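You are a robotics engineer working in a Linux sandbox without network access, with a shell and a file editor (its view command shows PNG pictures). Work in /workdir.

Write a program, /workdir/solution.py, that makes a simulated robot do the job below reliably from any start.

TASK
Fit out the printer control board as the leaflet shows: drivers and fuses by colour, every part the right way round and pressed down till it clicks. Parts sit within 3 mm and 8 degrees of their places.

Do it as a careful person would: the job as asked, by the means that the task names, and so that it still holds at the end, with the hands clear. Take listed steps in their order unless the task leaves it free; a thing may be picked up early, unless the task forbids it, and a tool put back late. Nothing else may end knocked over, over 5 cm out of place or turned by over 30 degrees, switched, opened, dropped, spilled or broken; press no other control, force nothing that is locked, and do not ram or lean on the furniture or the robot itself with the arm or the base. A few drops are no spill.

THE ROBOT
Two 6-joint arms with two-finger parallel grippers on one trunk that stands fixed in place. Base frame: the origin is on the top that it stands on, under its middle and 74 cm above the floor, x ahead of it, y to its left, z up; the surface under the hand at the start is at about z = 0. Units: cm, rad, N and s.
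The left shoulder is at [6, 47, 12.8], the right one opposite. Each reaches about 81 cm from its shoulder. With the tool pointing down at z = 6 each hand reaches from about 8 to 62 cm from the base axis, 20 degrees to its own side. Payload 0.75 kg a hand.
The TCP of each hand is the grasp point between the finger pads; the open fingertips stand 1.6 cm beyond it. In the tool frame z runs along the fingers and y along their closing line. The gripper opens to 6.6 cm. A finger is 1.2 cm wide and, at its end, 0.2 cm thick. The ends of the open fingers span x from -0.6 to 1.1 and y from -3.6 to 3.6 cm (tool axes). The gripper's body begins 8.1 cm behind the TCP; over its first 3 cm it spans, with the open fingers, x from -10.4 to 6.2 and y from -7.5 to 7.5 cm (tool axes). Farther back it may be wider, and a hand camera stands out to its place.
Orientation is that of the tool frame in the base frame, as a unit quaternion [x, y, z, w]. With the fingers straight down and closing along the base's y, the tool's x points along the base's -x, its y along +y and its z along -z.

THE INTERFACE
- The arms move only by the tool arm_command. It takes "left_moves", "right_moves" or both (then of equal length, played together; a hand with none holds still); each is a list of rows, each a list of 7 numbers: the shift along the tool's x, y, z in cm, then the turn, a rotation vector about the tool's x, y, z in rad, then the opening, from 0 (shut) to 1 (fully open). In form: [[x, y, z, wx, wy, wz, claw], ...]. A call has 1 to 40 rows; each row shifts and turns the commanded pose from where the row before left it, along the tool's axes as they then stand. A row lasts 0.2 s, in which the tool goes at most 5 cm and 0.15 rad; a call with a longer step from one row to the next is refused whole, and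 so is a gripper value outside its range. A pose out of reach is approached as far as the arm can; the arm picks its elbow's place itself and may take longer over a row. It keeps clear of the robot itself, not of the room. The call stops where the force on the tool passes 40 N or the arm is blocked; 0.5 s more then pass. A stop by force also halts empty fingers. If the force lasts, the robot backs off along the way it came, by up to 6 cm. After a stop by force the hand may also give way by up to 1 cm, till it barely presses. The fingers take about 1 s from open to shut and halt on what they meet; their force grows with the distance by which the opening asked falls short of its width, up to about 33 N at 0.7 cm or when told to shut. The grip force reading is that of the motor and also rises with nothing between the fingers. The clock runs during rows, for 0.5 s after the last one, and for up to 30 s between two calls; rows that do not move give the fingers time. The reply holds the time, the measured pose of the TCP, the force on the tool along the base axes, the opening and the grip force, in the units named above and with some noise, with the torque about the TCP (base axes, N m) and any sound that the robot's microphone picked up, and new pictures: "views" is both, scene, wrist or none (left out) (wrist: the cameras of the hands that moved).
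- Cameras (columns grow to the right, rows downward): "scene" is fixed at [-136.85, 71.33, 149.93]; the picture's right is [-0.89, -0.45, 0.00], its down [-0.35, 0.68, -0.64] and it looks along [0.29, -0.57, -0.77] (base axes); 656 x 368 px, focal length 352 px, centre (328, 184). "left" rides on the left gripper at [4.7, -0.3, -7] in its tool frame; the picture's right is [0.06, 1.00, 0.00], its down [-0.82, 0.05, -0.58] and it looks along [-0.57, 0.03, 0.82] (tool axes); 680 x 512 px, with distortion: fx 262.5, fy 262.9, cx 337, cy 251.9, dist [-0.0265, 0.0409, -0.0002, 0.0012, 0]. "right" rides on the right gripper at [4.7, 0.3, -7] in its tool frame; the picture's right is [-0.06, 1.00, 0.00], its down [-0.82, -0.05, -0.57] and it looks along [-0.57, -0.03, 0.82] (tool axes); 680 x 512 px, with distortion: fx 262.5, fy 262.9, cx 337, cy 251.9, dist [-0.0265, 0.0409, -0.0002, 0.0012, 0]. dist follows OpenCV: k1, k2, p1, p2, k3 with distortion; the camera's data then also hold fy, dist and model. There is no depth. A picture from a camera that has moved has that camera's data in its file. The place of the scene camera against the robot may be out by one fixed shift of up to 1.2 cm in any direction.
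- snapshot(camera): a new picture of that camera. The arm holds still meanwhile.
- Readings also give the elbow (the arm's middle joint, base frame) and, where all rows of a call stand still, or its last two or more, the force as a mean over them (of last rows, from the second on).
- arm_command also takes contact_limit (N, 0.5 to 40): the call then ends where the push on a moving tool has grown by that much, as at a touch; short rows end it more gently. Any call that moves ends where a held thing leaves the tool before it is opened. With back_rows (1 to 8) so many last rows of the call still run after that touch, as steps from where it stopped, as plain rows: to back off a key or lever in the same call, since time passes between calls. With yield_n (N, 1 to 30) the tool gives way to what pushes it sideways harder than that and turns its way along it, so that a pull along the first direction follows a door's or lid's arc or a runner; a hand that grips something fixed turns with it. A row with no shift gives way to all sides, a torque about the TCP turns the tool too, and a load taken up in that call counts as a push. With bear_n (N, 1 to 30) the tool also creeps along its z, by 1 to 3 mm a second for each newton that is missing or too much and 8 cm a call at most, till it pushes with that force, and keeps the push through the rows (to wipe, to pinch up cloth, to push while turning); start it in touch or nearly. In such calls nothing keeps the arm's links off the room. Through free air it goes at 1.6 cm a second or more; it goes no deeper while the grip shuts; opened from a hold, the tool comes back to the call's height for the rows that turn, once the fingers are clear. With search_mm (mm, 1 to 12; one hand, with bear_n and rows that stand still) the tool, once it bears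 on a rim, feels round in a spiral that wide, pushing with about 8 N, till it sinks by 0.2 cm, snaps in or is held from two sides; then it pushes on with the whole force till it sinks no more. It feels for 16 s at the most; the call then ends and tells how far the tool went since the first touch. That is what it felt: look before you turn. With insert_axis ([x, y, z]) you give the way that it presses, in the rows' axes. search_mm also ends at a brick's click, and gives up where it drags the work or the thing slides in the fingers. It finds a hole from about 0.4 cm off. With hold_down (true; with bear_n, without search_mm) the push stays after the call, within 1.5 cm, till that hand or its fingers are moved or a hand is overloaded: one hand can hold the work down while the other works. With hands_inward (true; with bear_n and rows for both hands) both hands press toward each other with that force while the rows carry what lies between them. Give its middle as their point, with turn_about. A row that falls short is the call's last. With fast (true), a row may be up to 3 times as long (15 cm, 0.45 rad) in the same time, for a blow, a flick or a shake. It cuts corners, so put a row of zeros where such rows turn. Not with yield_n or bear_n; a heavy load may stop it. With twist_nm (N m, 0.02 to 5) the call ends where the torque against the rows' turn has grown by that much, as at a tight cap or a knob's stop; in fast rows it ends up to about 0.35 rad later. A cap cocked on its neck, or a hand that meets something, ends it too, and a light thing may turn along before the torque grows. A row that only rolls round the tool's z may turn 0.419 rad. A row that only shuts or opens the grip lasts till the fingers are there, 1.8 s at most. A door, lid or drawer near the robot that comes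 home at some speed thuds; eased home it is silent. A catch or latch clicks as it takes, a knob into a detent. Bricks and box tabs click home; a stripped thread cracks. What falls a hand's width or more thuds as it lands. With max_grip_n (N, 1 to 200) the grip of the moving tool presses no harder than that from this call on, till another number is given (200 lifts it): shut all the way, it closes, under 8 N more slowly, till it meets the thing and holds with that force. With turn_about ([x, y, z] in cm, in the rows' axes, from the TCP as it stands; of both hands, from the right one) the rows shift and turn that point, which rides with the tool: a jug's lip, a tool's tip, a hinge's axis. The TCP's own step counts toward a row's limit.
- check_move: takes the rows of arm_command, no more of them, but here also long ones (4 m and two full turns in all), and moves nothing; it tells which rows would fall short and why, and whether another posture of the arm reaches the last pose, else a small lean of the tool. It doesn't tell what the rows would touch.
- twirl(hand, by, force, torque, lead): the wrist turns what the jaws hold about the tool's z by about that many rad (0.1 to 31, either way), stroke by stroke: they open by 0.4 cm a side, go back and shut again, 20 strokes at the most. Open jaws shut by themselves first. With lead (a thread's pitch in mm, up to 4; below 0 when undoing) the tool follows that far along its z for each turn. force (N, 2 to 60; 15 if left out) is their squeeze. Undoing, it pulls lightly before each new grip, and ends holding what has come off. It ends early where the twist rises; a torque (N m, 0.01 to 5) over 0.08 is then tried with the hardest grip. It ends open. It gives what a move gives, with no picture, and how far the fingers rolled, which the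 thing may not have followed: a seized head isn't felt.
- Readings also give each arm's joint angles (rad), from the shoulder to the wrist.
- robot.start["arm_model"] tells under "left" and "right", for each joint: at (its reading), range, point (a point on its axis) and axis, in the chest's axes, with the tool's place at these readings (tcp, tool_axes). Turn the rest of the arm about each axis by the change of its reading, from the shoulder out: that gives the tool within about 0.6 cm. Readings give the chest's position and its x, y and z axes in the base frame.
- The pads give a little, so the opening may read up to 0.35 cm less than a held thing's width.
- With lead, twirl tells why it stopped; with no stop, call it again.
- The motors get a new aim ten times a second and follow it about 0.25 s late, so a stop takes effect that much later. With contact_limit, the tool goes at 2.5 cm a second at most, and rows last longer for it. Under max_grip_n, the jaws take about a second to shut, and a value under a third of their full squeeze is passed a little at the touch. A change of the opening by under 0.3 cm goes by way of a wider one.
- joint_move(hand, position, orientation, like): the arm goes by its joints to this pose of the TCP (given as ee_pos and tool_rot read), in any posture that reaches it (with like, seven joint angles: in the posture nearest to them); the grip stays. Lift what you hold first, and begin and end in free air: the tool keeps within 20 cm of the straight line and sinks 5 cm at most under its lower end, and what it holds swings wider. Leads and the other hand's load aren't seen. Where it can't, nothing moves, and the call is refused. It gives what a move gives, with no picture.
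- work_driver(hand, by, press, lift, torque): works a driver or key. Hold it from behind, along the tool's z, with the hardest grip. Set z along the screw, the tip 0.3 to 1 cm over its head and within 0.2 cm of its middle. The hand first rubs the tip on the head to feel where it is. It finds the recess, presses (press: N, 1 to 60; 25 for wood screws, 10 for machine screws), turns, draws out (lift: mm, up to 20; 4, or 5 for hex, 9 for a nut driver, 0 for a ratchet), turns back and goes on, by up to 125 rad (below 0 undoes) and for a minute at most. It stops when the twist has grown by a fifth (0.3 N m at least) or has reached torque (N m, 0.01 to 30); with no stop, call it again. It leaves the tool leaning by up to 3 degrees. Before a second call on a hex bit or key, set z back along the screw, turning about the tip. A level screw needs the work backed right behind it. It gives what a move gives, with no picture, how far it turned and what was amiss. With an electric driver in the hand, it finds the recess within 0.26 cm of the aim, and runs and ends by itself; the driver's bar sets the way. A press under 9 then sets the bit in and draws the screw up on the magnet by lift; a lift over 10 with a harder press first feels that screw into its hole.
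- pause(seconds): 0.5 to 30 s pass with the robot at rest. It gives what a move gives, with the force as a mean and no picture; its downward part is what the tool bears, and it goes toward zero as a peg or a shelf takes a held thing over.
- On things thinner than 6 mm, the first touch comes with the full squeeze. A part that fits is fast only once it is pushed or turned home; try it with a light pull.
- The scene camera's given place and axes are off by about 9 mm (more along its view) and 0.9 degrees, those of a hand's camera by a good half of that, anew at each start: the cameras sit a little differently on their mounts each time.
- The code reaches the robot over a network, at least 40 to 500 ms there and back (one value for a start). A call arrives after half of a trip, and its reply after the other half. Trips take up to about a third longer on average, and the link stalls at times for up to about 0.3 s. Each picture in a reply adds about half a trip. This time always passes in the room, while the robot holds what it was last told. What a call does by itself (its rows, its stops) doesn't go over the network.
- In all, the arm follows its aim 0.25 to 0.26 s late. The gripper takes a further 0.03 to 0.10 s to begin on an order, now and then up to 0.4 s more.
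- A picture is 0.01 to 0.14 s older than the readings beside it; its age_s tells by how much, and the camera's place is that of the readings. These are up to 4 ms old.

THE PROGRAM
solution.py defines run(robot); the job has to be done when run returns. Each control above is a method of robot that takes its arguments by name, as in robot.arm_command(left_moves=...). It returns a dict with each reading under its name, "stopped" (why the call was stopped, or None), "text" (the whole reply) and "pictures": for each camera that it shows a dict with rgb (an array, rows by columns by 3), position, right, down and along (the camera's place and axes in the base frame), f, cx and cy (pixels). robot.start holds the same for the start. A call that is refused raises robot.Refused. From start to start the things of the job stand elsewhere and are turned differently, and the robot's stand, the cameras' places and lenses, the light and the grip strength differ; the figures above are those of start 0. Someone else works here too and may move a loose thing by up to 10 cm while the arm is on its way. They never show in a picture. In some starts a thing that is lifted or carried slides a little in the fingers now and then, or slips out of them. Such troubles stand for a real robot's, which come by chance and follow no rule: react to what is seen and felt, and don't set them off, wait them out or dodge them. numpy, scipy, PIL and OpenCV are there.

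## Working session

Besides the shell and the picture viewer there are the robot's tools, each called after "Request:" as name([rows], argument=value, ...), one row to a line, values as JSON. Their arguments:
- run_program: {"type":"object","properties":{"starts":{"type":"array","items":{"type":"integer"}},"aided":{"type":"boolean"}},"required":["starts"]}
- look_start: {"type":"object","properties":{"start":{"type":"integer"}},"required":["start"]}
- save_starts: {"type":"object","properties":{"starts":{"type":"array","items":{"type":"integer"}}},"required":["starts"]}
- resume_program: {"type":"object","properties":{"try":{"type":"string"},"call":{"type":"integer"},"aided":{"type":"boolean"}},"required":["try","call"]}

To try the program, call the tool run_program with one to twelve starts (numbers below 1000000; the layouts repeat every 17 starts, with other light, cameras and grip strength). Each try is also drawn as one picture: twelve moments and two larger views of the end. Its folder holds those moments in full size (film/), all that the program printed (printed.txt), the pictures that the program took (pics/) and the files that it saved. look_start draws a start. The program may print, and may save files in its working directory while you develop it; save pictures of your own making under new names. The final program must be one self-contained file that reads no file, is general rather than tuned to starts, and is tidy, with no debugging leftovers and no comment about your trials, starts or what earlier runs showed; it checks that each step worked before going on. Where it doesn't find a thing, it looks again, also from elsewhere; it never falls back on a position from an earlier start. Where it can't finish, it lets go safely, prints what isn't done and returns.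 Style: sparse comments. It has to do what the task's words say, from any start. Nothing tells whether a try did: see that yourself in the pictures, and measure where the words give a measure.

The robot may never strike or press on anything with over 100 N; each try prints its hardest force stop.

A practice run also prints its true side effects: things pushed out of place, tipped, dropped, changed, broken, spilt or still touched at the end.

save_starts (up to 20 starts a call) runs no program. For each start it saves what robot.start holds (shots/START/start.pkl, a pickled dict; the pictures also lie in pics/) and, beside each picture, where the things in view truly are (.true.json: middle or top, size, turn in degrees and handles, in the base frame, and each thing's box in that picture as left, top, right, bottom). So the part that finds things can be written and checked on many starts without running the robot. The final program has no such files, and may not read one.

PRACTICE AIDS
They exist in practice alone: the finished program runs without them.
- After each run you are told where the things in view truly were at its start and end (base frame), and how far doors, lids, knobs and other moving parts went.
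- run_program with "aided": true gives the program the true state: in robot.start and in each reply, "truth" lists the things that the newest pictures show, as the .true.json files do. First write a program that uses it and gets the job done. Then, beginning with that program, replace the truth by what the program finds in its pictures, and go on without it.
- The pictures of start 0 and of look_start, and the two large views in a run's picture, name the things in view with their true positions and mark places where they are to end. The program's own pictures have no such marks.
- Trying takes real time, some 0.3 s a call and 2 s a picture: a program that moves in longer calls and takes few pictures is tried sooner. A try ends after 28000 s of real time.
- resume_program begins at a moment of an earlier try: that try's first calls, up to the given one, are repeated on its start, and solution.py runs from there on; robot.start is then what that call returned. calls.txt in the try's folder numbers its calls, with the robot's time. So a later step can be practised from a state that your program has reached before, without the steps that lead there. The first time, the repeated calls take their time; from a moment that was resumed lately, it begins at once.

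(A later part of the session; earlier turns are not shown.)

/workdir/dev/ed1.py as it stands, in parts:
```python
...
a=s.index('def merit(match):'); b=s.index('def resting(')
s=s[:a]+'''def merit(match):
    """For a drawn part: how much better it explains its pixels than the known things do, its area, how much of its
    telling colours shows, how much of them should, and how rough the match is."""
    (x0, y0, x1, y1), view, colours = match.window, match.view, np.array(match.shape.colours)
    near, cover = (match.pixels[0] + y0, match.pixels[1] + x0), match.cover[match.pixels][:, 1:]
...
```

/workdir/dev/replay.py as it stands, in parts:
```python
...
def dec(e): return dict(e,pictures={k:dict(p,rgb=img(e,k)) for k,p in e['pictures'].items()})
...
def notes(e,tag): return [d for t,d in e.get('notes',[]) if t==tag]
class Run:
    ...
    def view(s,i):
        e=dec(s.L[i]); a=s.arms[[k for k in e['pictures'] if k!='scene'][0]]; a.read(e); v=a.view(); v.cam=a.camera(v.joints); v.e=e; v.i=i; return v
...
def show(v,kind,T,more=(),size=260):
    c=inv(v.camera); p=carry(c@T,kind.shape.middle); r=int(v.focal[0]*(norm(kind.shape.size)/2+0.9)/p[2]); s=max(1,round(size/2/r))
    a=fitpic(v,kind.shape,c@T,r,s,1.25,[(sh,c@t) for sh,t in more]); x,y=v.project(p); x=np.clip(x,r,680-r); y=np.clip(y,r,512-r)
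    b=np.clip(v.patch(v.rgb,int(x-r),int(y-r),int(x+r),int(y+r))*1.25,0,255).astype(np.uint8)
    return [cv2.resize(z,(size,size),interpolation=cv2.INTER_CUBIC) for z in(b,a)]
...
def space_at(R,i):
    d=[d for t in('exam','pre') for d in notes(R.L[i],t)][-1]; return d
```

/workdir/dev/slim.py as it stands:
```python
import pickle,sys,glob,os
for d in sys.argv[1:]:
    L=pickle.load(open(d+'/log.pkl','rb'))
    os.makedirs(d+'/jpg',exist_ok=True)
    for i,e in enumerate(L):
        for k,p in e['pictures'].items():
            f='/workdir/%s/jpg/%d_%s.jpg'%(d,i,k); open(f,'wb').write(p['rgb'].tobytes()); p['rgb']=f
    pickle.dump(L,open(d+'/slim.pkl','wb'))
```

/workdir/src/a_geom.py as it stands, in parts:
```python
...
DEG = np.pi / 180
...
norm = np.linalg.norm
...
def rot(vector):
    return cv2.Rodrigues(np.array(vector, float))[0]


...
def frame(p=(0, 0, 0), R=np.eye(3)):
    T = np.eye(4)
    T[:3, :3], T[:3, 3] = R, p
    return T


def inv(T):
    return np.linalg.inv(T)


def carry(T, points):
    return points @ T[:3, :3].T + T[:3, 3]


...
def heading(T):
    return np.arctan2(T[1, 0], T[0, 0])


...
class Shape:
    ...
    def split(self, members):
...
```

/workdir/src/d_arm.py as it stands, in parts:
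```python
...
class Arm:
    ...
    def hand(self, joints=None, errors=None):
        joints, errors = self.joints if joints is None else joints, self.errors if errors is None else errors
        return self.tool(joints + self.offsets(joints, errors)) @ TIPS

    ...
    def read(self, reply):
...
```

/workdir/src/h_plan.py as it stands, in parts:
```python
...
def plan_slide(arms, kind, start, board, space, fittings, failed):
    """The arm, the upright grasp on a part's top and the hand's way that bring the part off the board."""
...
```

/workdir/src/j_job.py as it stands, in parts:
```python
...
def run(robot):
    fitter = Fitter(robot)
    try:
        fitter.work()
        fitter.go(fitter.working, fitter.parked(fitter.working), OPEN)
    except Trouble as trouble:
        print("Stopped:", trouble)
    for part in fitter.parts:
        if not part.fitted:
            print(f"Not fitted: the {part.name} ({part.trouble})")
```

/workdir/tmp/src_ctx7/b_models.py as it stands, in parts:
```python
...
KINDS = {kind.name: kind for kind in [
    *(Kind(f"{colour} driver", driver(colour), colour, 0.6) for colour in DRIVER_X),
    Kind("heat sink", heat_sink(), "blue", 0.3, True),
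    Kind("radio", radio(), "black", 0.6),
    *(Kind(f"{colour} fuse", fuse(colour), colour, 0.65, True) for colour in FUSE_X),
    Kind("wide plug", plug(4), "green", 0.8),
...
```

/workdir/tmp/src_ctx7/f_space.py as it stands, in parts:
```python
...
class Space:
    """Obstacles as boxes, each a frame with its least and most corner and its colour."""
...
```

```bash
cd /workdir; sed -i 's/print(f"Not fitted: the {part.name} ({part.trouble})")/if part.trouble == "not reached": continue  # DEV\n            &/' src/j_job.py; for d in runs/023*; do ./py dev/slim.py $d; done >/dev/null; ./py dev/summ.py 023 | grep -v ^final; sed -n '/narrow plug/,$p' runs/023_start18/out.txt | sed -n '1,200p' | grep -v "stock\|drag" | cut -c1-170 | sed -n '18,75p'
```

```text
== 023_start18 L 1
  26 pinkD        E2.7 slide3.6 g2
  48 sink pinkD   E2.9
  50 pinkD        E2.9 plan2.9 g2 d1/-1 p11 p17 p23 p29 E2.5 * p11 home E2.7 OK
  88 narrow plug  E1.3 E1.3 E1.4 E1.6 E2.6 plan2.0 g1 d2/-7 d1/-7 p11 p17 p23 TROUBLE(not go in) E2.1 plan2.1 TROUBLE(fingers met something) E2.1 plan2.1 TROUBLE(fingers met something) E2.3 plan2.2 g2 d2/-7 p11 p17 p23 TROUBLE(not go in) E2.1 plan2.1 TROUBLE(fingers met something) E2.1 plan2.1 TROUBLE(fingers met something) E2.2 plan2.2 g2 d2/-7 p11 p17 p23 TROUBLE(not go in)
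 236 relay        E2.9 stage2.4 g3 E2.9 plan4.9 g1 d1/-6 p11 * p17 OK
== 023_start19 L 2
  25 blue fuse    E2.3 E2.3 E2.2 slide4.2 g1
  79 brown fuse   E2.7 plan7.4 g1 d1/-4 p11 * p17 OK
 103 blue fuse    E2.9 plan6.9 g1 d1/-3 * p11 OK
== 023_start22 L 5
  26 yellowD      E2.9
  28 radio        E2.7 E2.7 slide17.6 g1 STOP TROUBLE(it is stuck) E2.5 E2.6 E2.6 slide12.8 g1 TROUBLE(grip was wrong) E2.1 E2.4 E2.5 slide13.5 g1 TROUBLE(grip was wrong) E2.7 slide16.5 g1 TROUBLE(grip was wrong) E1.9 E2.3 E2.6 slide14.1 g1 TROUBLE(grip was wrong) E2.9 slide16.1 g1 TROUBLE(grip was wrong) E2.1 E2.2 E2.3 slide15.5 g0 TROUBLE(grip was wrong)
 133 red fuse     E2.7
 136 blue fuse    E2.5 slide4.7 g1
 173 narrow plug  E1.9 E2.0
 175 relay        E2.9 slide2.0 g2
 203 blue fuse    E2.9 stage3.6 g1 E2.9 plan6.5 g3 d1/-4 p11 * p17 E2.3 OK
 247 relay        E2.9 plan2.0 g3 d1/-4 p11 * p17 OK
== 023_start25 L 8
  26 yellowD      E2.9
  28 brown fuse   E0.0 E1.9
  33 relay        E-0.3 E0.7 E-0.2 TROUBLE(relay not found)
  63 brown fuse   E0.2 E1.7 E1.8 E1.9 plan5.9 g1 d2/-5 p11 p17 p23 p29 TROUBLE(not go in) E2.1 E2.6 E1.9 E1.9 plan5.4 TROUBLE(it has moved) E2.3 E2.7 plan5.0 g1 TROUBLE(grip was wrong) E1.7 E2.2 stage3.3 g2 TROUBLE(grip was wrong) E2.1 E2.1 plan6.3 TROUBLE(it has moved) E2.0 plan6.2 g1 TROUBLE(grip was wrong)
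== 023_start28 L 11
  26 sink yellowD E2.9
  28 sink pinkD   E1.2 E1.1 E2.9 E2.9
  35 red fuse     E2.6
  38 brown fuse   E-0.2 E2.3 plan6.3 TROUBLE(it has moved) E2.3 stage3.6 g3 TROUBLE(it slipped out) E0.2 E0.8 E1.3 E1.5 E2.2 plan6.3 TROUBLE(it has moved) E0.8 E0.8 E1.6 E1.7 E1.5 E0.8 E2.1 E1.0 E2.2 plan6.8 g5 TROUBLE(grip was wrong) E1.9 E1.9 E1.8 E2.3 plan2.1 g0 d1/-4 p11 * p17 OK
== 023_start29 L 12
  26 yellowD      E-1.4 E-0.0 E-1.5 E0.2 TROUBLE(driver not found)
  58 radio        E2.9 slide5.7 g1
 117 pinkD        E2.3 stage7.5 g2 E2.1 E2.2 plan7.0 g1 d1/-5 p11 p17 p23 STOP p29 E2.9 * p11 home E2.8 OK
 172 radio        E2.4 plan3.5 g1 d1/-2 p11 * p17 E3.5 OK
== 023_start30 L 13
  26 purpleD      E2.8
  28 radio        E-0.0 E1.3 E1.6 E1.4 E2.4 E2.4 E2.5 E2.2 E2.2 E2.0 stage5.0 g4 TROUBLE(grip was wrong) E2.4 E2.3 E1.9 stage6.4 TROUBLE(it has moved) E1.9 E2.3 E2.1 stage4.9 g1 TROUBLE(grip was wrong) E2.5 E2.2 E2.0 stage4.7 TROUBLE(it has moved) E2.0 E2.4 E2.2 stage5.0 g1 TROUBLE(grip was wrong) E1.9 E2.3 E2.2 stage5.9 g1 TROUBLE(grip was wrong)
== 023_start33 L 16
  26 purpleD      E2.4
  28 yellowD      E2.9
  30 sink pinkD   E2.9
  33 relay        E2.9 slide1.8 g2
  58 narrow plug  E2.6 E2.6 plan2.0 g1 d1/-5 p11 * p17 OK
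  77 relay        E2.9 plan2.1 g3 d0/-5 p11 * p17 OK
69 press 23 0.11 [-0.1 -0.0] [-4.3 -8.0 18.7] False
70 press 29 0.20 [-0.1 -0.0] [-2.4 -6.1 26.7] False
70 pressed pink driver miss [0.4 -0.2 -0.6 0.1] click False
75 exam pink driver fit 0.25 a 0.98 d [-0.1 0.1 -0.2] 1 lead 2.37 B 2.53 at [26.6 -6.0 2.0] t1 err [-5.1 -1.2 0.1] T0 y-0
80 heard snap
81 press 11 0.13 [0.0 0.0] [5.3 9.0 13.8] True
81 home pink driver click True off [-0.8 -0.2 -0.9]
84 exam pink driver fit 0.48 a 0.98 d [0.8 0.0 0.3] 0 lead 4.10 B 2.76 at [26.7 -6.0 2.0] t1 err [-4.3 -1.1 0.4] T0 y-0
84 done pink driver
88 exam narrow plug fit 0.86 a 0.79 d [-8.5 2.2 -4.0] 119 lead 0.02 B 1.34 at [32.5 30.4 0.7] t89
89 exam narrow plug fit 0.90 a 0.75 d [4.2 1.0 -1.1] 89 lead 0.07 B 1.35 at [32.9 30.5 0.6] t83 err [-0.3 615.1 -0.9] T90 y160
90 exam narrow plug fit 0.99 a 0.79 d [3.4 -1.7 1.2] 98 lead 0.01 B 1.41 at [33.2 30.3 0.7] t90
93 exam narrow plug fit 0.83 a 0.96 d [-14.9 -6.7 1.5] 13 lead 0.23 B 1.60 at [41.4 -19.1 2.0] t89
93 exam narrow plug fit 1.92 a 0.98 d [-5.9 -7.3 -8.4] 89 lead 2.59 B 2.68 at [40.8 -19.8 1.1] t1
93 plan narrow plug right 2.07 tip [0.0 0.0 12.0] dir [0.0 0.0 -1.0] w 1.30 2.40
96 pre narrow plug fit 1.53 a 0.96 d [0.1 -0.1 0.2] 0
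101 grip narrow plug miss 0.07 width -0.14 off [-0.6 -0.1 0.1]
102 held narrow plug fit 0.83 a 0.94 d [0.2 -0.1 0.0] 1 gain 0.10 by [-0.9 3.2 3.4]
105 held narrow plug fit 0.47 a 0.80 d [-0.1 -0.1 -0.5] 0 gain 0.01 by [-0.2 1.6 1.4]
105 hover narrow plug board [0.6 -0.2 -1.1]
106 poise narrow plug miss [-0.3 1.5 -5.1 0.1]
107 poise narrow plug miss [0.2 1.4 -2.4 -0.0]
108 poise narrow plug miss [0.4 0.2 -2.5 0.1]
109 down narrow plug miss [-0.9 -1.9 -7.4 -0.0]
113 held narrow plug fit 0.48 a 0.75 d [0.0 0.1 -0.3] 0 gain -0.00 by [-0.3 1.1 0.9]
113 hover narrow plug board [0.3 -0.1 -1.0]
114 poise narrow plug miss [-1.2 2.0 -4.3 -0.2]
115 poise narrow plug miss [-0.1 1.5 -1.7 0.1]
116 poise narrow plug miss [0.0 0.3 -0.6 -0.0]
117 down narrow plug miss [-0.5 -0.4 -7.0 0.1]
118 press 11 0.11 [-0.0 0.0] [0.6 0.4 10.7] False
119 press 17 0.23 [0.0 0.0] [-1.7 -4.8 15.5] False
120 press 23 0.41 [0.0 0.0] [1.7 7.4 22.1] False
120 pressed narrow plug miss [-0.5 -0.4 -6.6 0.2] click False
121 TROUBLE narrow plug it did not go in
131 exam narrow plug fit 1.04 a 0.97 d [-0.3 -0.3 0.8] 1 lead 1.56 B 2.12 at [41.0 -7.3 1.1] t1 err [81.0 237.4 3.9] T90 y54
131 plan narrow plug right 2.10 tip [0.0 -0.0 12.0] dir [0.0 0.0 -1.0] w 1.51 2.61
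135 pre narrow plug fit 1.09 a 0.96 d [0.5 0.2 -0.6] 0
139 TROUBLE narrow plug the fingers met something
142 exam narrow plug fit 1.04 a 0.97 d [0.3 -2.4 0.6] 0 lead 1.68 B 2.12 at [41.1 -7.5 1.1] t1 err [81.7 235.2 3.9] T90 y53
142 plan narrow plug right 2.14 tip [0.0 0.3 12.8] dir [0.0 0.1 -1.0] w 1.51 2.61
145 pre narrow plug fit 1.12 a 0.96 d [0.0 -0.3 -0.2] 1
149 TROUBLE narrow plug the fingers met something
152 exam narrow plug fit 1.34 a 0.98 d [3.2 2.9 0.5] 1 lead 2.44 B 2.32 at [41.4 -7.2 1.1] t1
152 plan narrow plug right 2.22 tip [0.0 0.0 12.0] dir [0.0 0.0 -1.0] w 1.30 2.40
155 pre narrow plug fit 1.26 a 0.96 d [0.2 -0.2 0.2] 0
161 grip narrow plug miss 0.13 width -0.10 off [0.5 0.7 2.1]
162 held narrow plug fit 1.51 a 0.95 d [0.1 0.0 -0.0] 1 gain 0.02 by [-0.2 1.3 1.9]
165 held narrow plug fit 0.29 a 0.77 d [0.1 -0.1 0.1] 1 gain -0.01 by [-0.1 1.5 2.5]
165 hover narrow plug board [-0.2 -0.3 -0.5]
166 poise narrow plug miss [-1.0 1.2 -6.1 -0.3]
167 poise narrow plug miss [0.1 1.4 -2.1 0.2]
168 poise narrow plug miss [0.1 0.4 -1.6 0.2]
169 down narrow plug miss [-0.5 -1.9 -7.1 -0.1]
170 press 11 0.13 [0.1 -0.2] [2.7 7.8 14.6] False
171 press 17 0.27 [0.1 -0.3] [1.3 1.5 15.8] False
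172 press 23 0.34 [0.0 -0.3] [0.8 2.7 21.9] False
172 pressed narrow plug miss [-0.5 -2.2 -6.7 -0.0] click False
```

```bash
cd /workdir; sed -n '1,60p' runs/023_start22/out.txt | grep -v "stock" | cut -c1-170; cat > dev/v_exam.py <<'EOF'
from replay import *
R=Run('runs/%s/log.pkl'%sys.argv[1]); cols=[]
for i in map(int,sys.argv[2].split(',')):
    d=[d for t in('exam','pre','held','check') for d in notes(R.L[i],t)][-1]
    for j in d['views']: cols.append(np.vstack(show(R.view(j),KINDS[d['kind']],d['found'],size=200)))
n=8; cols+=[0*cols[0]]*(-len(cols)%n if len(cols)>n else 0)
cv2.imwrite('tmp/v.png',np.vstack([np.hstack(cols[k:k+n]) for k in range(0,len(cols),n)])[...,::-1])
EOF
./py dev/v_exam.py 023_start22 29,59,62,85
```

```text
23 board [28.7 -3.1 -88.8] 6
26 exam yellow driver fit 1.78 a 0.98 d [-1.3 3.8 -5.3] 1 lead 4.47 B 2.98 at [43.4 17.4 0.6] t1 err [-3.3 6.8 -0.0] T0 y2
28 exam radio fit 1.20 a 0.98 d [0.7 1.5 2.4] 2 lead 0.46 B 2.71 at [28.7 1.1 1.5] t1 err [0.0 4.5 0.0] T1 y2
29 exam radio fit 1.15 a 0.99 d [0.1 -0.3 0.2] 0 lead 0.59 B 2.78 at [28.7 1.0 1.5] t1 err [0.1 4.2 0.2] T1 y2
29 slide radio left 17.65 tip [-3.7 0.0 10.7] dir [-0.0 -0.0 -1.0] w 1.69 2.79 steps 68
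32 pre radio fit 0.95 a 0.96 d [-0.1 -0.7 -1.8] 0 err [0.1 3.7 -1.6] T1 y2
34 grip radio miss 0.05 width -0.08 off [0.2 -0.2 0.6]
35 drag 0 5 0.22 [0.2 0.1 0.0 -0.0] 1.62
36 drag 1 5 0.16 [0.2 0.1 0.0 -0.0] 1.62
37 drag 3 5 0.17 [0.1 0.2 0.1 -0.0] 1.61
38 drag 5 5 0.20 [0.0 0.1 0.1 -0.0] 1.61
39 drag 5 5 0.21 [0.2 0.2 0.1 -0.0] 1.61
40 drag 7 5 0.27 [0.2 0.3 0.1 -0.0] 1.61
41 drag 10 5 0.50 [0.2 0.3 0.1 -0.0] 1.62
42 drag 12 3 0.29 [0.3 0.2 0.1 -0.0] 1.62
43 drag 16 3 0.55 [0.2 0.0 0.1 -0.0] 1.62
44 drag 17 3 0.22 [0.0 0.1 0.1 -0.0] 1.62
45 drag 18 3 0.16 [-0.0 0.1 0.1 -0.0] 1.62
46 drag 19 3 0.12 [0.0 0.1 0.1 -0.0] 1.62
47 drag 20 5 0.14 [-0.0 0.1 0.1 -0.0] 1.62
48 drag 21 7 0.05 [-0.0 0.0 0.1 0.0] 1.62
49 drag 21 9 0.01 [-0.0 0.0 0.1 0.0] 1.61
50 drag 21 11 0.02 [-0.0 0.0 0.1 0.0] 1.61
51 drag 21 13 0.02 [-0.0 0.1 0.1 0.0] 1.61
52 drag 21 15 0.02 [-0.0 0.1 0.2 0.0] 1.60
53 STOP stopped in row 5 (left hand): the force on the tool passed its limit at 40 N (the readings [-1.0 5.2 1.1]
54 drag 22 17 0.08 [-0.0 -0.1 0.1 0.0] 1.60
54 TROUBLE radio it is stuck
59 exam radio fit 1.24 a 0.97 d [-6.1 -0.9 0.4] 3 lead 0.19 B 2.57 at [29.2 2.4 1.5] t1 err [-0.0 3.7 0.1] T0 y2
60 exam radio fit 1.24 a 0.98 d [-0.2 0.2 -0.1] 0 lead 0.23 B 2.60 at [29.2 2.4 1.5] t1 err [-0.2 3.9 -0.0] T0 y2
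61 exam radio fit 1.18 a 0.99 d [-0.0 0.6 -0.0] 1 lead 0.27 B 2.62 at [29.2 2.5 1.5] t1 err [-0.2 4.6 -0.1] T0 y2
61 slide radio left 12.88 tip [-3.7 0.0 10.7] dir [-0.0 -0.0 -1.0] w 1.28 2.38 steps 58
64 pre radio fit 0.52 a 0.96 d [0.2 -1.4 -0.9] 1 err [0.0 3.2 -1.0] T0 y2
67 grip radio miss 0.04 width 0.22 off [0.3 -0.1 -0.6]
68 TROUBLE radio the grip was wrong
71 exam radio fit 0.73 a 0.90 d [-0.9 7.4 0.9] 180 lead 0.14 B 2.19 at [29.1 3.1 1.5] t1 err [-0.9 10.6 -0.1] T0 y-178
73 exam radio fit 0.94 a 0.93 d [-0.6 0.2 0.1] 0 lead 0.06 B 2.46 at [29.1 3.1 1.5] t1 err [-1.5 10.8 0.0] T0 y-178
74 exam radio fit 0.92 a 0.95 d [1.2 -6.4 -0.1] 180 lead 0.10 B 2.50 at [29.2 2.4 1.5] t1 err [-0.3 4.4 -0.1] T0 y2
74 slide radio left 13.55 tip [-3.7 0.0 10.7] dir [-0.0 -0.0 -1.0] w 1.28 2.38 steps 58
77 pre radio fit 0.23 a 0.96 d [0.2 -0.5 -1.0] 0 err [-0.1 4.0 -1.1] T0 y2
81 grip radio miss 0.03 width 0.21 off [0.2 -0.4 -0.5]
82 TROUBLE radio the grip was wrong
85 exam radio fit 1.18 a 0.98 d [-0.3 0.6 1.0] 1 lead 0.58 B 2.77 at [29.2 2.5 1.5] t1 err [-0.4 4.6 -0.1] T0 y1
85 slide radio left 16.51 tip [-3.7 0.0 10.7] dir [-0.0 -0.0 -1.0] w 1.28 2.38 steps 58
88 pre radio fit 0.56 a 0.96 d [0.3 -1.1 -0.8] 0 err [-0.1 3.6 -0.9] T0 y1
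91 grip radio miss 0.03 width 0.21 off [0.3 0.1 -0.6]
92 TROUBLE radio the grip was wrong
95 exam radio fit 0.60 a 0.91 d [0.0 -0.8 0.6] 1 lead 0.08 B 1.95 at [29.2 2.3 1.5] t1 err [-0.1 2.9 -0.3] T0 y2
96 exam radio fit 0.82 a 0.94 d [-0.4 0.5 0.2] 1 lead 0.08 B 2.35 at [29.2 2.3 1.5] t0 err [-0.4 3.3 -0.1] T0 y1
97 exam radio fit 0.90 a 0.95 d [0.4 0.8 -0.0] 1 lead 0.38 B 2.64 at [29.2 2.4 1.5] t0 err [-0.0 4.1 -0.1] T0 y1
97 slide radio left 14.11 tip [-3.7 0.0 10.7] dir [-0.0 -0.0 -1.0] w 1.28 2.38 steps 56
100 pre radio fit 0.19 a 0.96 d [-0.1 -0.2 -1.1] 0 err [-0.0 4.0 -1.2] T0 y1
104 grip radio miss 0.06 width 0.21 off [0.2 -0.4 -0.3]
105 TROUBLE radio the grip was wrong
108 exam radio fit 1.14 a 0.98 d [-0.0 0.7 0.1] 1 lead 0.87 B 2.91 at [29.2 2.5 1.4] t1 err [-0.1 4.7 -1.1] T0 y1
108 slide radio left 16.18 tip [-3.7 0.0 11.6] dir [-0.0 -0.0 -1.0] w 1.28 2.38 steps 58
111 pre radio fit 0.57 a 0.96 d [-0.1 -1.4 -0.3] 0 err [-0.1 3.4 -1.4] T0 y2
116 grip radio miss 0.07 width 0.20 off [0.1 0.1 -1.2]
117 TROUBLE radio the grip was wrongTraceback (most recent call last):
  File "/workdir/dev/v_exam.py", line 4, in <module>
    d=[d for t in('exam','pre','held','check') for d in notes(R.L[i],t)][-1]
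      ~~~~~~~~~~~~~~~~~~~~~~~~~~~~~~~~~~~~~~~~~~~~~~~~~~~~~~~~~~~~~~~~~~^^^^
IndexError: list index out of range
```

```bash
cd /workdir; cat > tmp/w1.py <<'EOF'
from replay import *
from j_job import *
np.set_printoptions(precision=2,suppress=True)
R=Run('runs/023_start22/log.pkl'); arms=list(R.arms.values()); B=R.B
for i in (29,61):
    d=space_at(R,i); k=KINDS[d['kind']]; T=d['found']; T=frame(T[:3,3],rot(heading(T)*Z)); m=carry(T,k.shape.middle)
    bx=[b for b in d['boxes'][1:] if norm(carry(b[0],np.add(b[1],b[2])/2)-m)<14 and np.subtract(b[2],b[1])[0]<19]
    for b in bx:
        c=carry(inv(B)@b[0],np.add(b[1],b[2])/2)
        if norm(c[:2]-(-7,1))<5.5 and i==29: print(b[3],c,np.subtract(b[2],b[1]))
    fit=Space([(inv(B)@t,lo,hi,c) for t,lo,hi,c in bx])
    pl=plan_slide(arms,k,T,B,Space(d['boxes']),fit,[])
    print(pl.cost,[np.r_[(inv(B)@w@inv(pl.grasp))[:2,3],heading(inv(B)@w@inv(pl.grasp))/DEG] for w in pl.way[::4]])
EOF
./py tmp/w1.py | sed 's/array//g'; ./py dev/v_exam.py 023_start22 29,59,71,85
```

```text
white [-8.13  3.4   1.8 ] [0.48 2.25 0.6 ]
purple [-6.87  3.4   1.8 ] [0.48 2.25 0.6 ]
white [-4.83  3.4   1.8 ] [0.48 2.25 0.6 ]
red [-3.57  3.4   1.8 ] [0.48 2.25 0.6 ]
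green [-7.2  -4.    1.91] [3.29 1.18 0.81]
mirror [-7.6  -0.2   2.01] [1.66 0.87 1.02]
black [-4.88 -0.85  1.59] [0.63 0.69 0.19]
black [-3.88 -0.85  1.59] [0.63 0.69 0.19]
mirror [-5.78  4.5   1.85] [0.6 0.6 0.7]
17.65062305053482 [([-4.18,  0.12, 60.78]), ([-4.18,  0.62, 60.78]), ([-4.56,  1.12, 60.78]), ([-4.81,  1.12, 30.78]), ([-5.06,  1.12,  0.78]), ([-5.56,  1.25,  0.78]), ([-6.06,  1.25,  0.78]), ([-6.56,  1.25,  0.78]), ([-7.06,  1.25,  0.78]), ([-7.56,  1.25,  0.78]), ([-8.06,  1.25,  0.78]), ([-8.56,  1.25,  0.78]), ([-9.06,  1.25,  0.78]), ([-9.56,  1.25,  0.78]), ([-10.06,   1.25,   0.78]), ([-10.56,   1.25,   0.78]), ([-11.06,   1.25,   0.78])]
12.8849366460992 [([-5.61,  0.62,  5.64]), ([-5.23,  0.87,  5.64]), ([-5.61,  1.24,  5.64]), ([-5.98,  1.24, -9.36]), ([-6.48,  1.24, -9.36]), ([-6.98,  1.24, -9.36]), ([-7.48,  1.24, -9.36]), ([-7.98,  1.37, -9.36]), ([-8.48,  1.37, -9.36]), ([-8.98,  1.37, -9.36]), ([-9.48,  1.49, -9.36]), ([-9.98,  1.37, -9.36]), ([-10.48,   1.37,  -9.36]), ([-10.98,   1.37,  -9.36]), ([-11.48,   1.37,  -9.36])]
```

View /workdir/tmp/v.png

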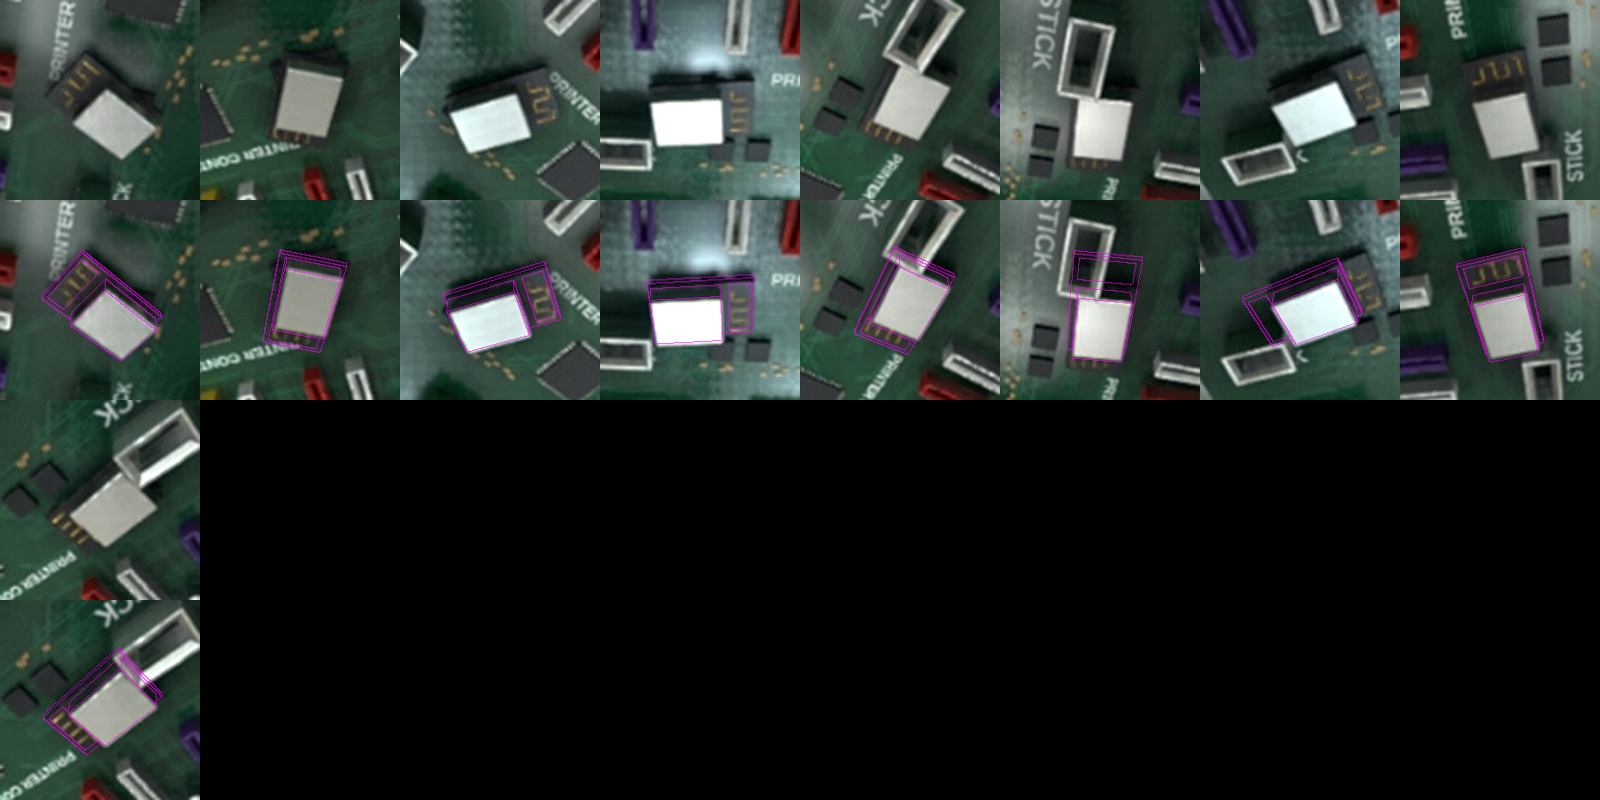

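```bash
cd /workdir; cat > tmp/w2.py <<'EOF'
from replay import *
np.set_printoptions(precision=2,suppress=True)
R=Run('runs/023_start22/log.pkl'); B=R.B; a=R.arms['left']
for i in range(33,57):
    a.read(dec(R.L[i])); h=inv(B)@a.hand(); print(i,h[:3,3],round(np.arctan2(h[1,1],h[0,1])/DEG),h[:3,2],a.force,a.width)
EOF
./py tmp/w2.py; grep drag runs/023_start29/out.txt | awk '{printf "%s/%s ",$3,$4}'; echo;  grep drag runs/023_start19/out.txt | awk '{printf "%s/%s ",$3,$4}'; echo; grep drag runs/023_start22/out.txt | awk '{printf "%s/%s ",$3,$4}'; echo; grep drag runs/023_start33/out.txt | awk '{printf "%s/%s ",$3,$4}'; echo;  grep drag runs/023_start18/out.txt | awk '{printf "%s/%s ",$3,$4}'
```

```text
33 [-4.29 -0.23  1.79] 61 [-0.    0.01 -1.  ] [ 1.2 -1.4  5.2] 2.81
34 [-4.27 -0.2   1.74] 61 [-0.    0.01 -1.  ] [-0.2  1.7  0.6] 1.61
35 [-4.41 -0.02  1.78] 60 [-0. -0. -1.] [-5.9  2.9  1.4] 1.62
36 [-4.41  0.14  1.78] 60 [-0. -0. -1.] [-6.1  3.   1.6] 1.62
37 [-4.43  0.3   1.81] 60 [-0. -0. -1.] [-4.7 -1.1  1.3] 1.61
38 [-4.51  0.48  1.81] 60 [-0. -0. -1.] [  1.2 -14.    3. ] 1.61
39 [-4.62  0.66  1.81] 60 [-0. -0. -1.] [-2.3 -5.3 -0.5] 1.61
40 [-4.82  0.85  1.82] 60 [-0. -0. -1.] [ 0.2 -7.1 -2.4] 1.61
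41 [-5.15  1.11  1.82] 45 [-0. -0. -1.] [-0.8 -3.2 -5.8] 1.62
42 [-5.24  1.22  1.82] 31 [ 0.    0.01 -1.  ] [  6.8 -15.4  -0.5] 1.62
43 [-5.33  1.36  1.82] 0 [ 0.01  0.   -1.  ] [  5.7 -15.6  -4.3] 1.62
44 [-5.52  1.26  1.83] 0 [ 0.  0. -1.] [  5.8 -13.4  -4.4] 1.62
45 [-5.68  1.25  1.83] 0 [ 0.  0. -1.] [  5.7 -14.3  -1.7] 1.62
46 [-5.8   1.27  1.84] 0 [ 0.  0. -1.] [  6.6 -14.6  -1.6] 1.62
47 [-5.94  1.25  1.85] 1 [ 0.  0. -1.] [ 10.2 -25.   -2.7] 1.62
48 [-5.98  1.22  1.86] 1 [ 0.01  0.   -1.  ] [ 0.5 -7.9 -3.6] 1.62
49 [-5.98  1.23  1.87] 1 [ 0.01 -0.   -1.  ] [  4.6 -19.6   0.5] 1.61
50 [-6.    1.21  1.86] 1 [ 0.01 -0.   -1.  ] [  3.4 -18.3  -2.8] 1.61
51 [-6.01  1.2   1.88] 1 [ 0.01 -0.   -1.  ] [  2.1 -20.   -3.8] 1.61
52 [-6.04  1.2   1.9 ] 1 [ 0.01 -0.   -1.  ] [ -1.6 -16.   -6.4] 1.6
53 [-5.98  1.22  1.87] 3 [ 0.01 -0.   -1.  ] [-1.   5.2  1.1] 1.6
54 [-5.96  1.21  1.86] 3 [ 0.01  0.   -1.  ] [ 3.  -4.5 -0.6] 1.6
55 [-5.92  1.22  1.86] 3 [ 0.01  0.   -1.  ] [ 1.  -1.2  1.7] 1.6
56 [-5.91  1.2   1.86] 3 [ 0.01 -0.   -1.  ] [ 1.6 -3.   0.4] 2.21
0/5 2/5 2/5 4/5 5/7 6/7 7/7 9/7 10/7 11/7 15/5 16/5 17/5 19/5 20/5 22/5 23/5 25/5 26/5 27/5 29/5 30/5 31/5 32/5 33/7 35/7 37/7 39/7 40/7 42/7 44/7 45/7 47/7 49/7 51/7 52/7 54/7 56/7 
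0/5 3/3 5/3 7/3 10/3 12/3 14/3 16/3 18/3 20/3 22/3 24/3 26/3 28/3 30/3 32/3 34/3 36/3 38/3 40/3 42/3 44/3 46/3 48/3 50/3 52/3 54/3 56/3 58/3 60/3 62/3 64/3 66/3 
0/5 1/5 3/5 5/5 5/5 7/5 10/5 12/3 16/3 17/3 18/3 19/3 20/5 21/7 21/9 21/11 21/13 21/15 22/17 0/5 4/3 7/3 9/3 11/3 13/3 15/3 17/3 19/3 21/3 23/3 25/3 27/3 29/3 31/3 33/3 35/3 37/3 39/3 0/5 1/5 1/7 2/9 2/11 3/13 4/15 6/15 
0/5 1/5 1/7 2/9 4/11 
0/5 
```

```bash
cd /workdir; sed -n '1,34p' runs/023_start30/out.txt | cut -c1-700;  ./py dev/v_exam.py 023_start30 42,55,63,45,58,66
```

```text
23 board [24.3 -3.0 -89.1] 6
23 stock purple driver None; red driver [27.6 17.9 0.5]; yellow driver [45.8 22.5 0.5]; pink driver [32.6 13.4 0.2]; heat sink [34.7 -7.6 0.7]; heat sink [40.9 4.9 0.8]; heat sink [13.4 -0.1 0.8]; heat sink [44.0 -0.9 0.6]; radio [21.8 1.5 1.3]; brown fuse [34.0 35.3 1.1]; red fuse [24.5 -34.2 0.6]; blue fuse [7.0 -5.9 0.1]; wide plug [38.0 -15.8 0.7]; narrow plug [15.6 -4.8 1.0]; relay [33.3 -36.7 1.3]; stick [10.5 13.9 2.8]; card [8.3 18.8 2.2];
26 exam purple driver fit 1.44 a 0.96 d [1.1 -3.2 -5.5] 67 lead 3.04 B 2.89 at [32.9 21.7 0.6] t0 err [3.6 5.8 -0.2] T0 y1
28 exam radio fit -0.37 a 0.46 d [8.3 -10.7 -5.4] 72 lead 0.21 B -0.06 at [22.7 0.5 0.8] t57 err [12.5 227.7 -6.1] T4 y4
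30 exam radio fit 0.41 a 0.61 d [-3.9 -2.0 -9.6] 109 lead 0.17 B 1.38 at [13.5 -0.1 0.4] t146 err [-79.4 222.3 -9.6] T4 y5
31 exam radio fit 0.49 a 0.71 d [-3.7 -0.1 -3.7] 32 lead 0.24 B 1.65 at [13.1 -0.1 0.1] t159 err [-83.1 222.2 -13.3] T4 y5
32 exam radio fit 0.46 a 0.56 d [2.6 -1.3 2.1] 23 lead 0.25 B 1.45 at [13.3 -0.2 0.3] t136 err [-80.5 220.8 -11.2] T4 y2
35 exam radio fit 0.96 a 0.94 d [2.2 -1.2 3.9] 15 lead 0.06 B 2.47 at [27.9 -20.4 1.6] t145 err [64.9 19.4 2.5] T4 y-23
36 exam radio fit 0.86 a 0.95 d [-2.1 0.7 -1.9] 4 lead 0.04 B 2.42 at [27.7 -20.3 1.5] t140 err [62.8 20.1 0.6] T4 y-23
37 exam radio fit 0.87 a 0.96 d [0.1 2.6 -0.2] 1 lead 0.20 B 2.51 at [27.7 -20.0 1.4] t140 err [62.9 22.8 0.4] T4 y-23
39 exam radio fit 0.75 a 0.97 d [-1.1 -0.4 0.5] 2 lead 0.07 B 2.26 at [27.6 -20.1 1.5] t141 err [61.8 22.3 0.9] T4 y-24
40 exam radio fit 0.74 a 0.95 d [0.6 -0.9 -1.1] 2 lead 0.06 B 2.22 at [27.6 -20.2 1.4] t141 err [62.4 21.4 -0.2] T4 y-23
41 exam radio fit 0.54 a 0.94 d [0.1 -1.1 -1.1] 179 lead 0.31 B 2.00 at [27.6 -20.3 1.3] t141 err [62.5 20.3 -1.3] T4 y158
41 stage radio right 5.01 tip [0.0 4.2 10.1] dir [0.0 1.0 0.3] w 2.58 3.68 onward 6.22
44 pre radio fit 0.27 a 0.91 d [-1.0 -0.7 -0.5] 1 err [61.5 19.7 -1.8] T4 y158
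49 grip radio miss 0.20 width 0.76 off [0.6 2.5 2.8]
50 TROUBLE radio the grip was wrong
53 exam radio fit 0.92 a 0.94 d [3.5 2.5 0.2] 6 lead 0.08 B 2.48 at [27.9 -20.1 1.2] t135 err [64.0 22.2 -1.6] T4 y157
54 exam radio fit 0.81 a 0.96 d [0.6 -1.5 5.0] 180 lead 0.04 B 2.32 at [28.0 -20.2 1.7] t171 err [64.6 20.6 3.3] T4 y-23
55 exam radio fit 0.59 a 0.91 d [-0.9 0.2 1.3] 2 lead 0.17 B 1.99 at [27.9 -20.2 1.9] t169 err [63.7 20.9 4.6] T4 y-23
55 stage radio right 6.49 tip [0.0 -3.3 13.1] dir [0.0 -0.9 0.4] w 2.58 3.68 onward 6.29
58 pre radio fit -2.08 a 0.27 d [-0.7 3.5 -2.5] 2 err [63.0 24.3 2.1] T4 y-21
58 TROUBLE radio it has moved
61 exam radio fit 0.56 a 0.97 d [-1.2 -1.0 -3.4] 29 lead 0.09 B 1.95 at [27.8 -20.3 1.5] t140 err [62.5 19.9 1.2] T4 y-23
62 exam radio fit 0.84 a 0.96 d [1.4 0.5 -0.3] 1 lead 0.06 B 2.39 at [27.9 -20.3 1.5] t140 err [63.9 20.4 0.9] T4 y-23
63 exam radio fit 0.68 a 0.96 d [-0.3 -0.2 -0.2] 1 lead 0.03 B 2.11 at [27.9 -20.3 1.5] t140 err [63.7 20.3 0.8] T4 y-23
63 stage radio right 4.96 tip [0.0 -4.2 10.1] dir [0.0 -1.0 0.3] w 2.58 3.68 onward 6.29
66 pre radio fit 0.26 a 0.89 d [-1.2 0.3 -0.1] 0 err [62.5 20.5 0.7] T4 y-23
71 grip radio miss 0.08 width 0.76 off [-0.1 1.3 0.2]
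72 TROUBLE radio the grip was wrong
75 exam radio fit 0.97 a 0.94 d [3.5 -0.7 0.2] 6 lead 0.16 B 2.52 at [28.1 -20.3 1.5] t133 err [63.9 21.9 0.9] T0 y-24
76 exam radio fit 0.75 a 0.95 d [-0.9 -1.2 -0.1] 6 lead 0.06 B 2.23 at [28.0 -20.4 1.5] t128 err [63.0 20.6 0.8] T0 y-23
77 exam radio fit 0.59 a 0.95 d [0.3 1.4 -0.5] 180 lead 0.32 B 2.09 at [28.0 -20.3 1.4] t129 err [63.3 22.0 0.4] T0 y158
77 stage radio right 4.72 tip [0.0 4.2 9.6] dir [0.0 1.0 0.1] w 2.58 3.68 onward 6.17Traceback (most recent call last):
  File "/workdir/dev/v_exam.py", line 4, in <module>
    d=[d for t in('exam','pre','held','check') for d in notes(R.L[i],t)][-1]
      ~~~~~~~~~~~~~~~~~~~~~~~~~~~~~~~~~~~~~~~~~~~~~~~~~~~~~~~~~~~~~~~~~~^^^^
IndexError: list index out of range
```

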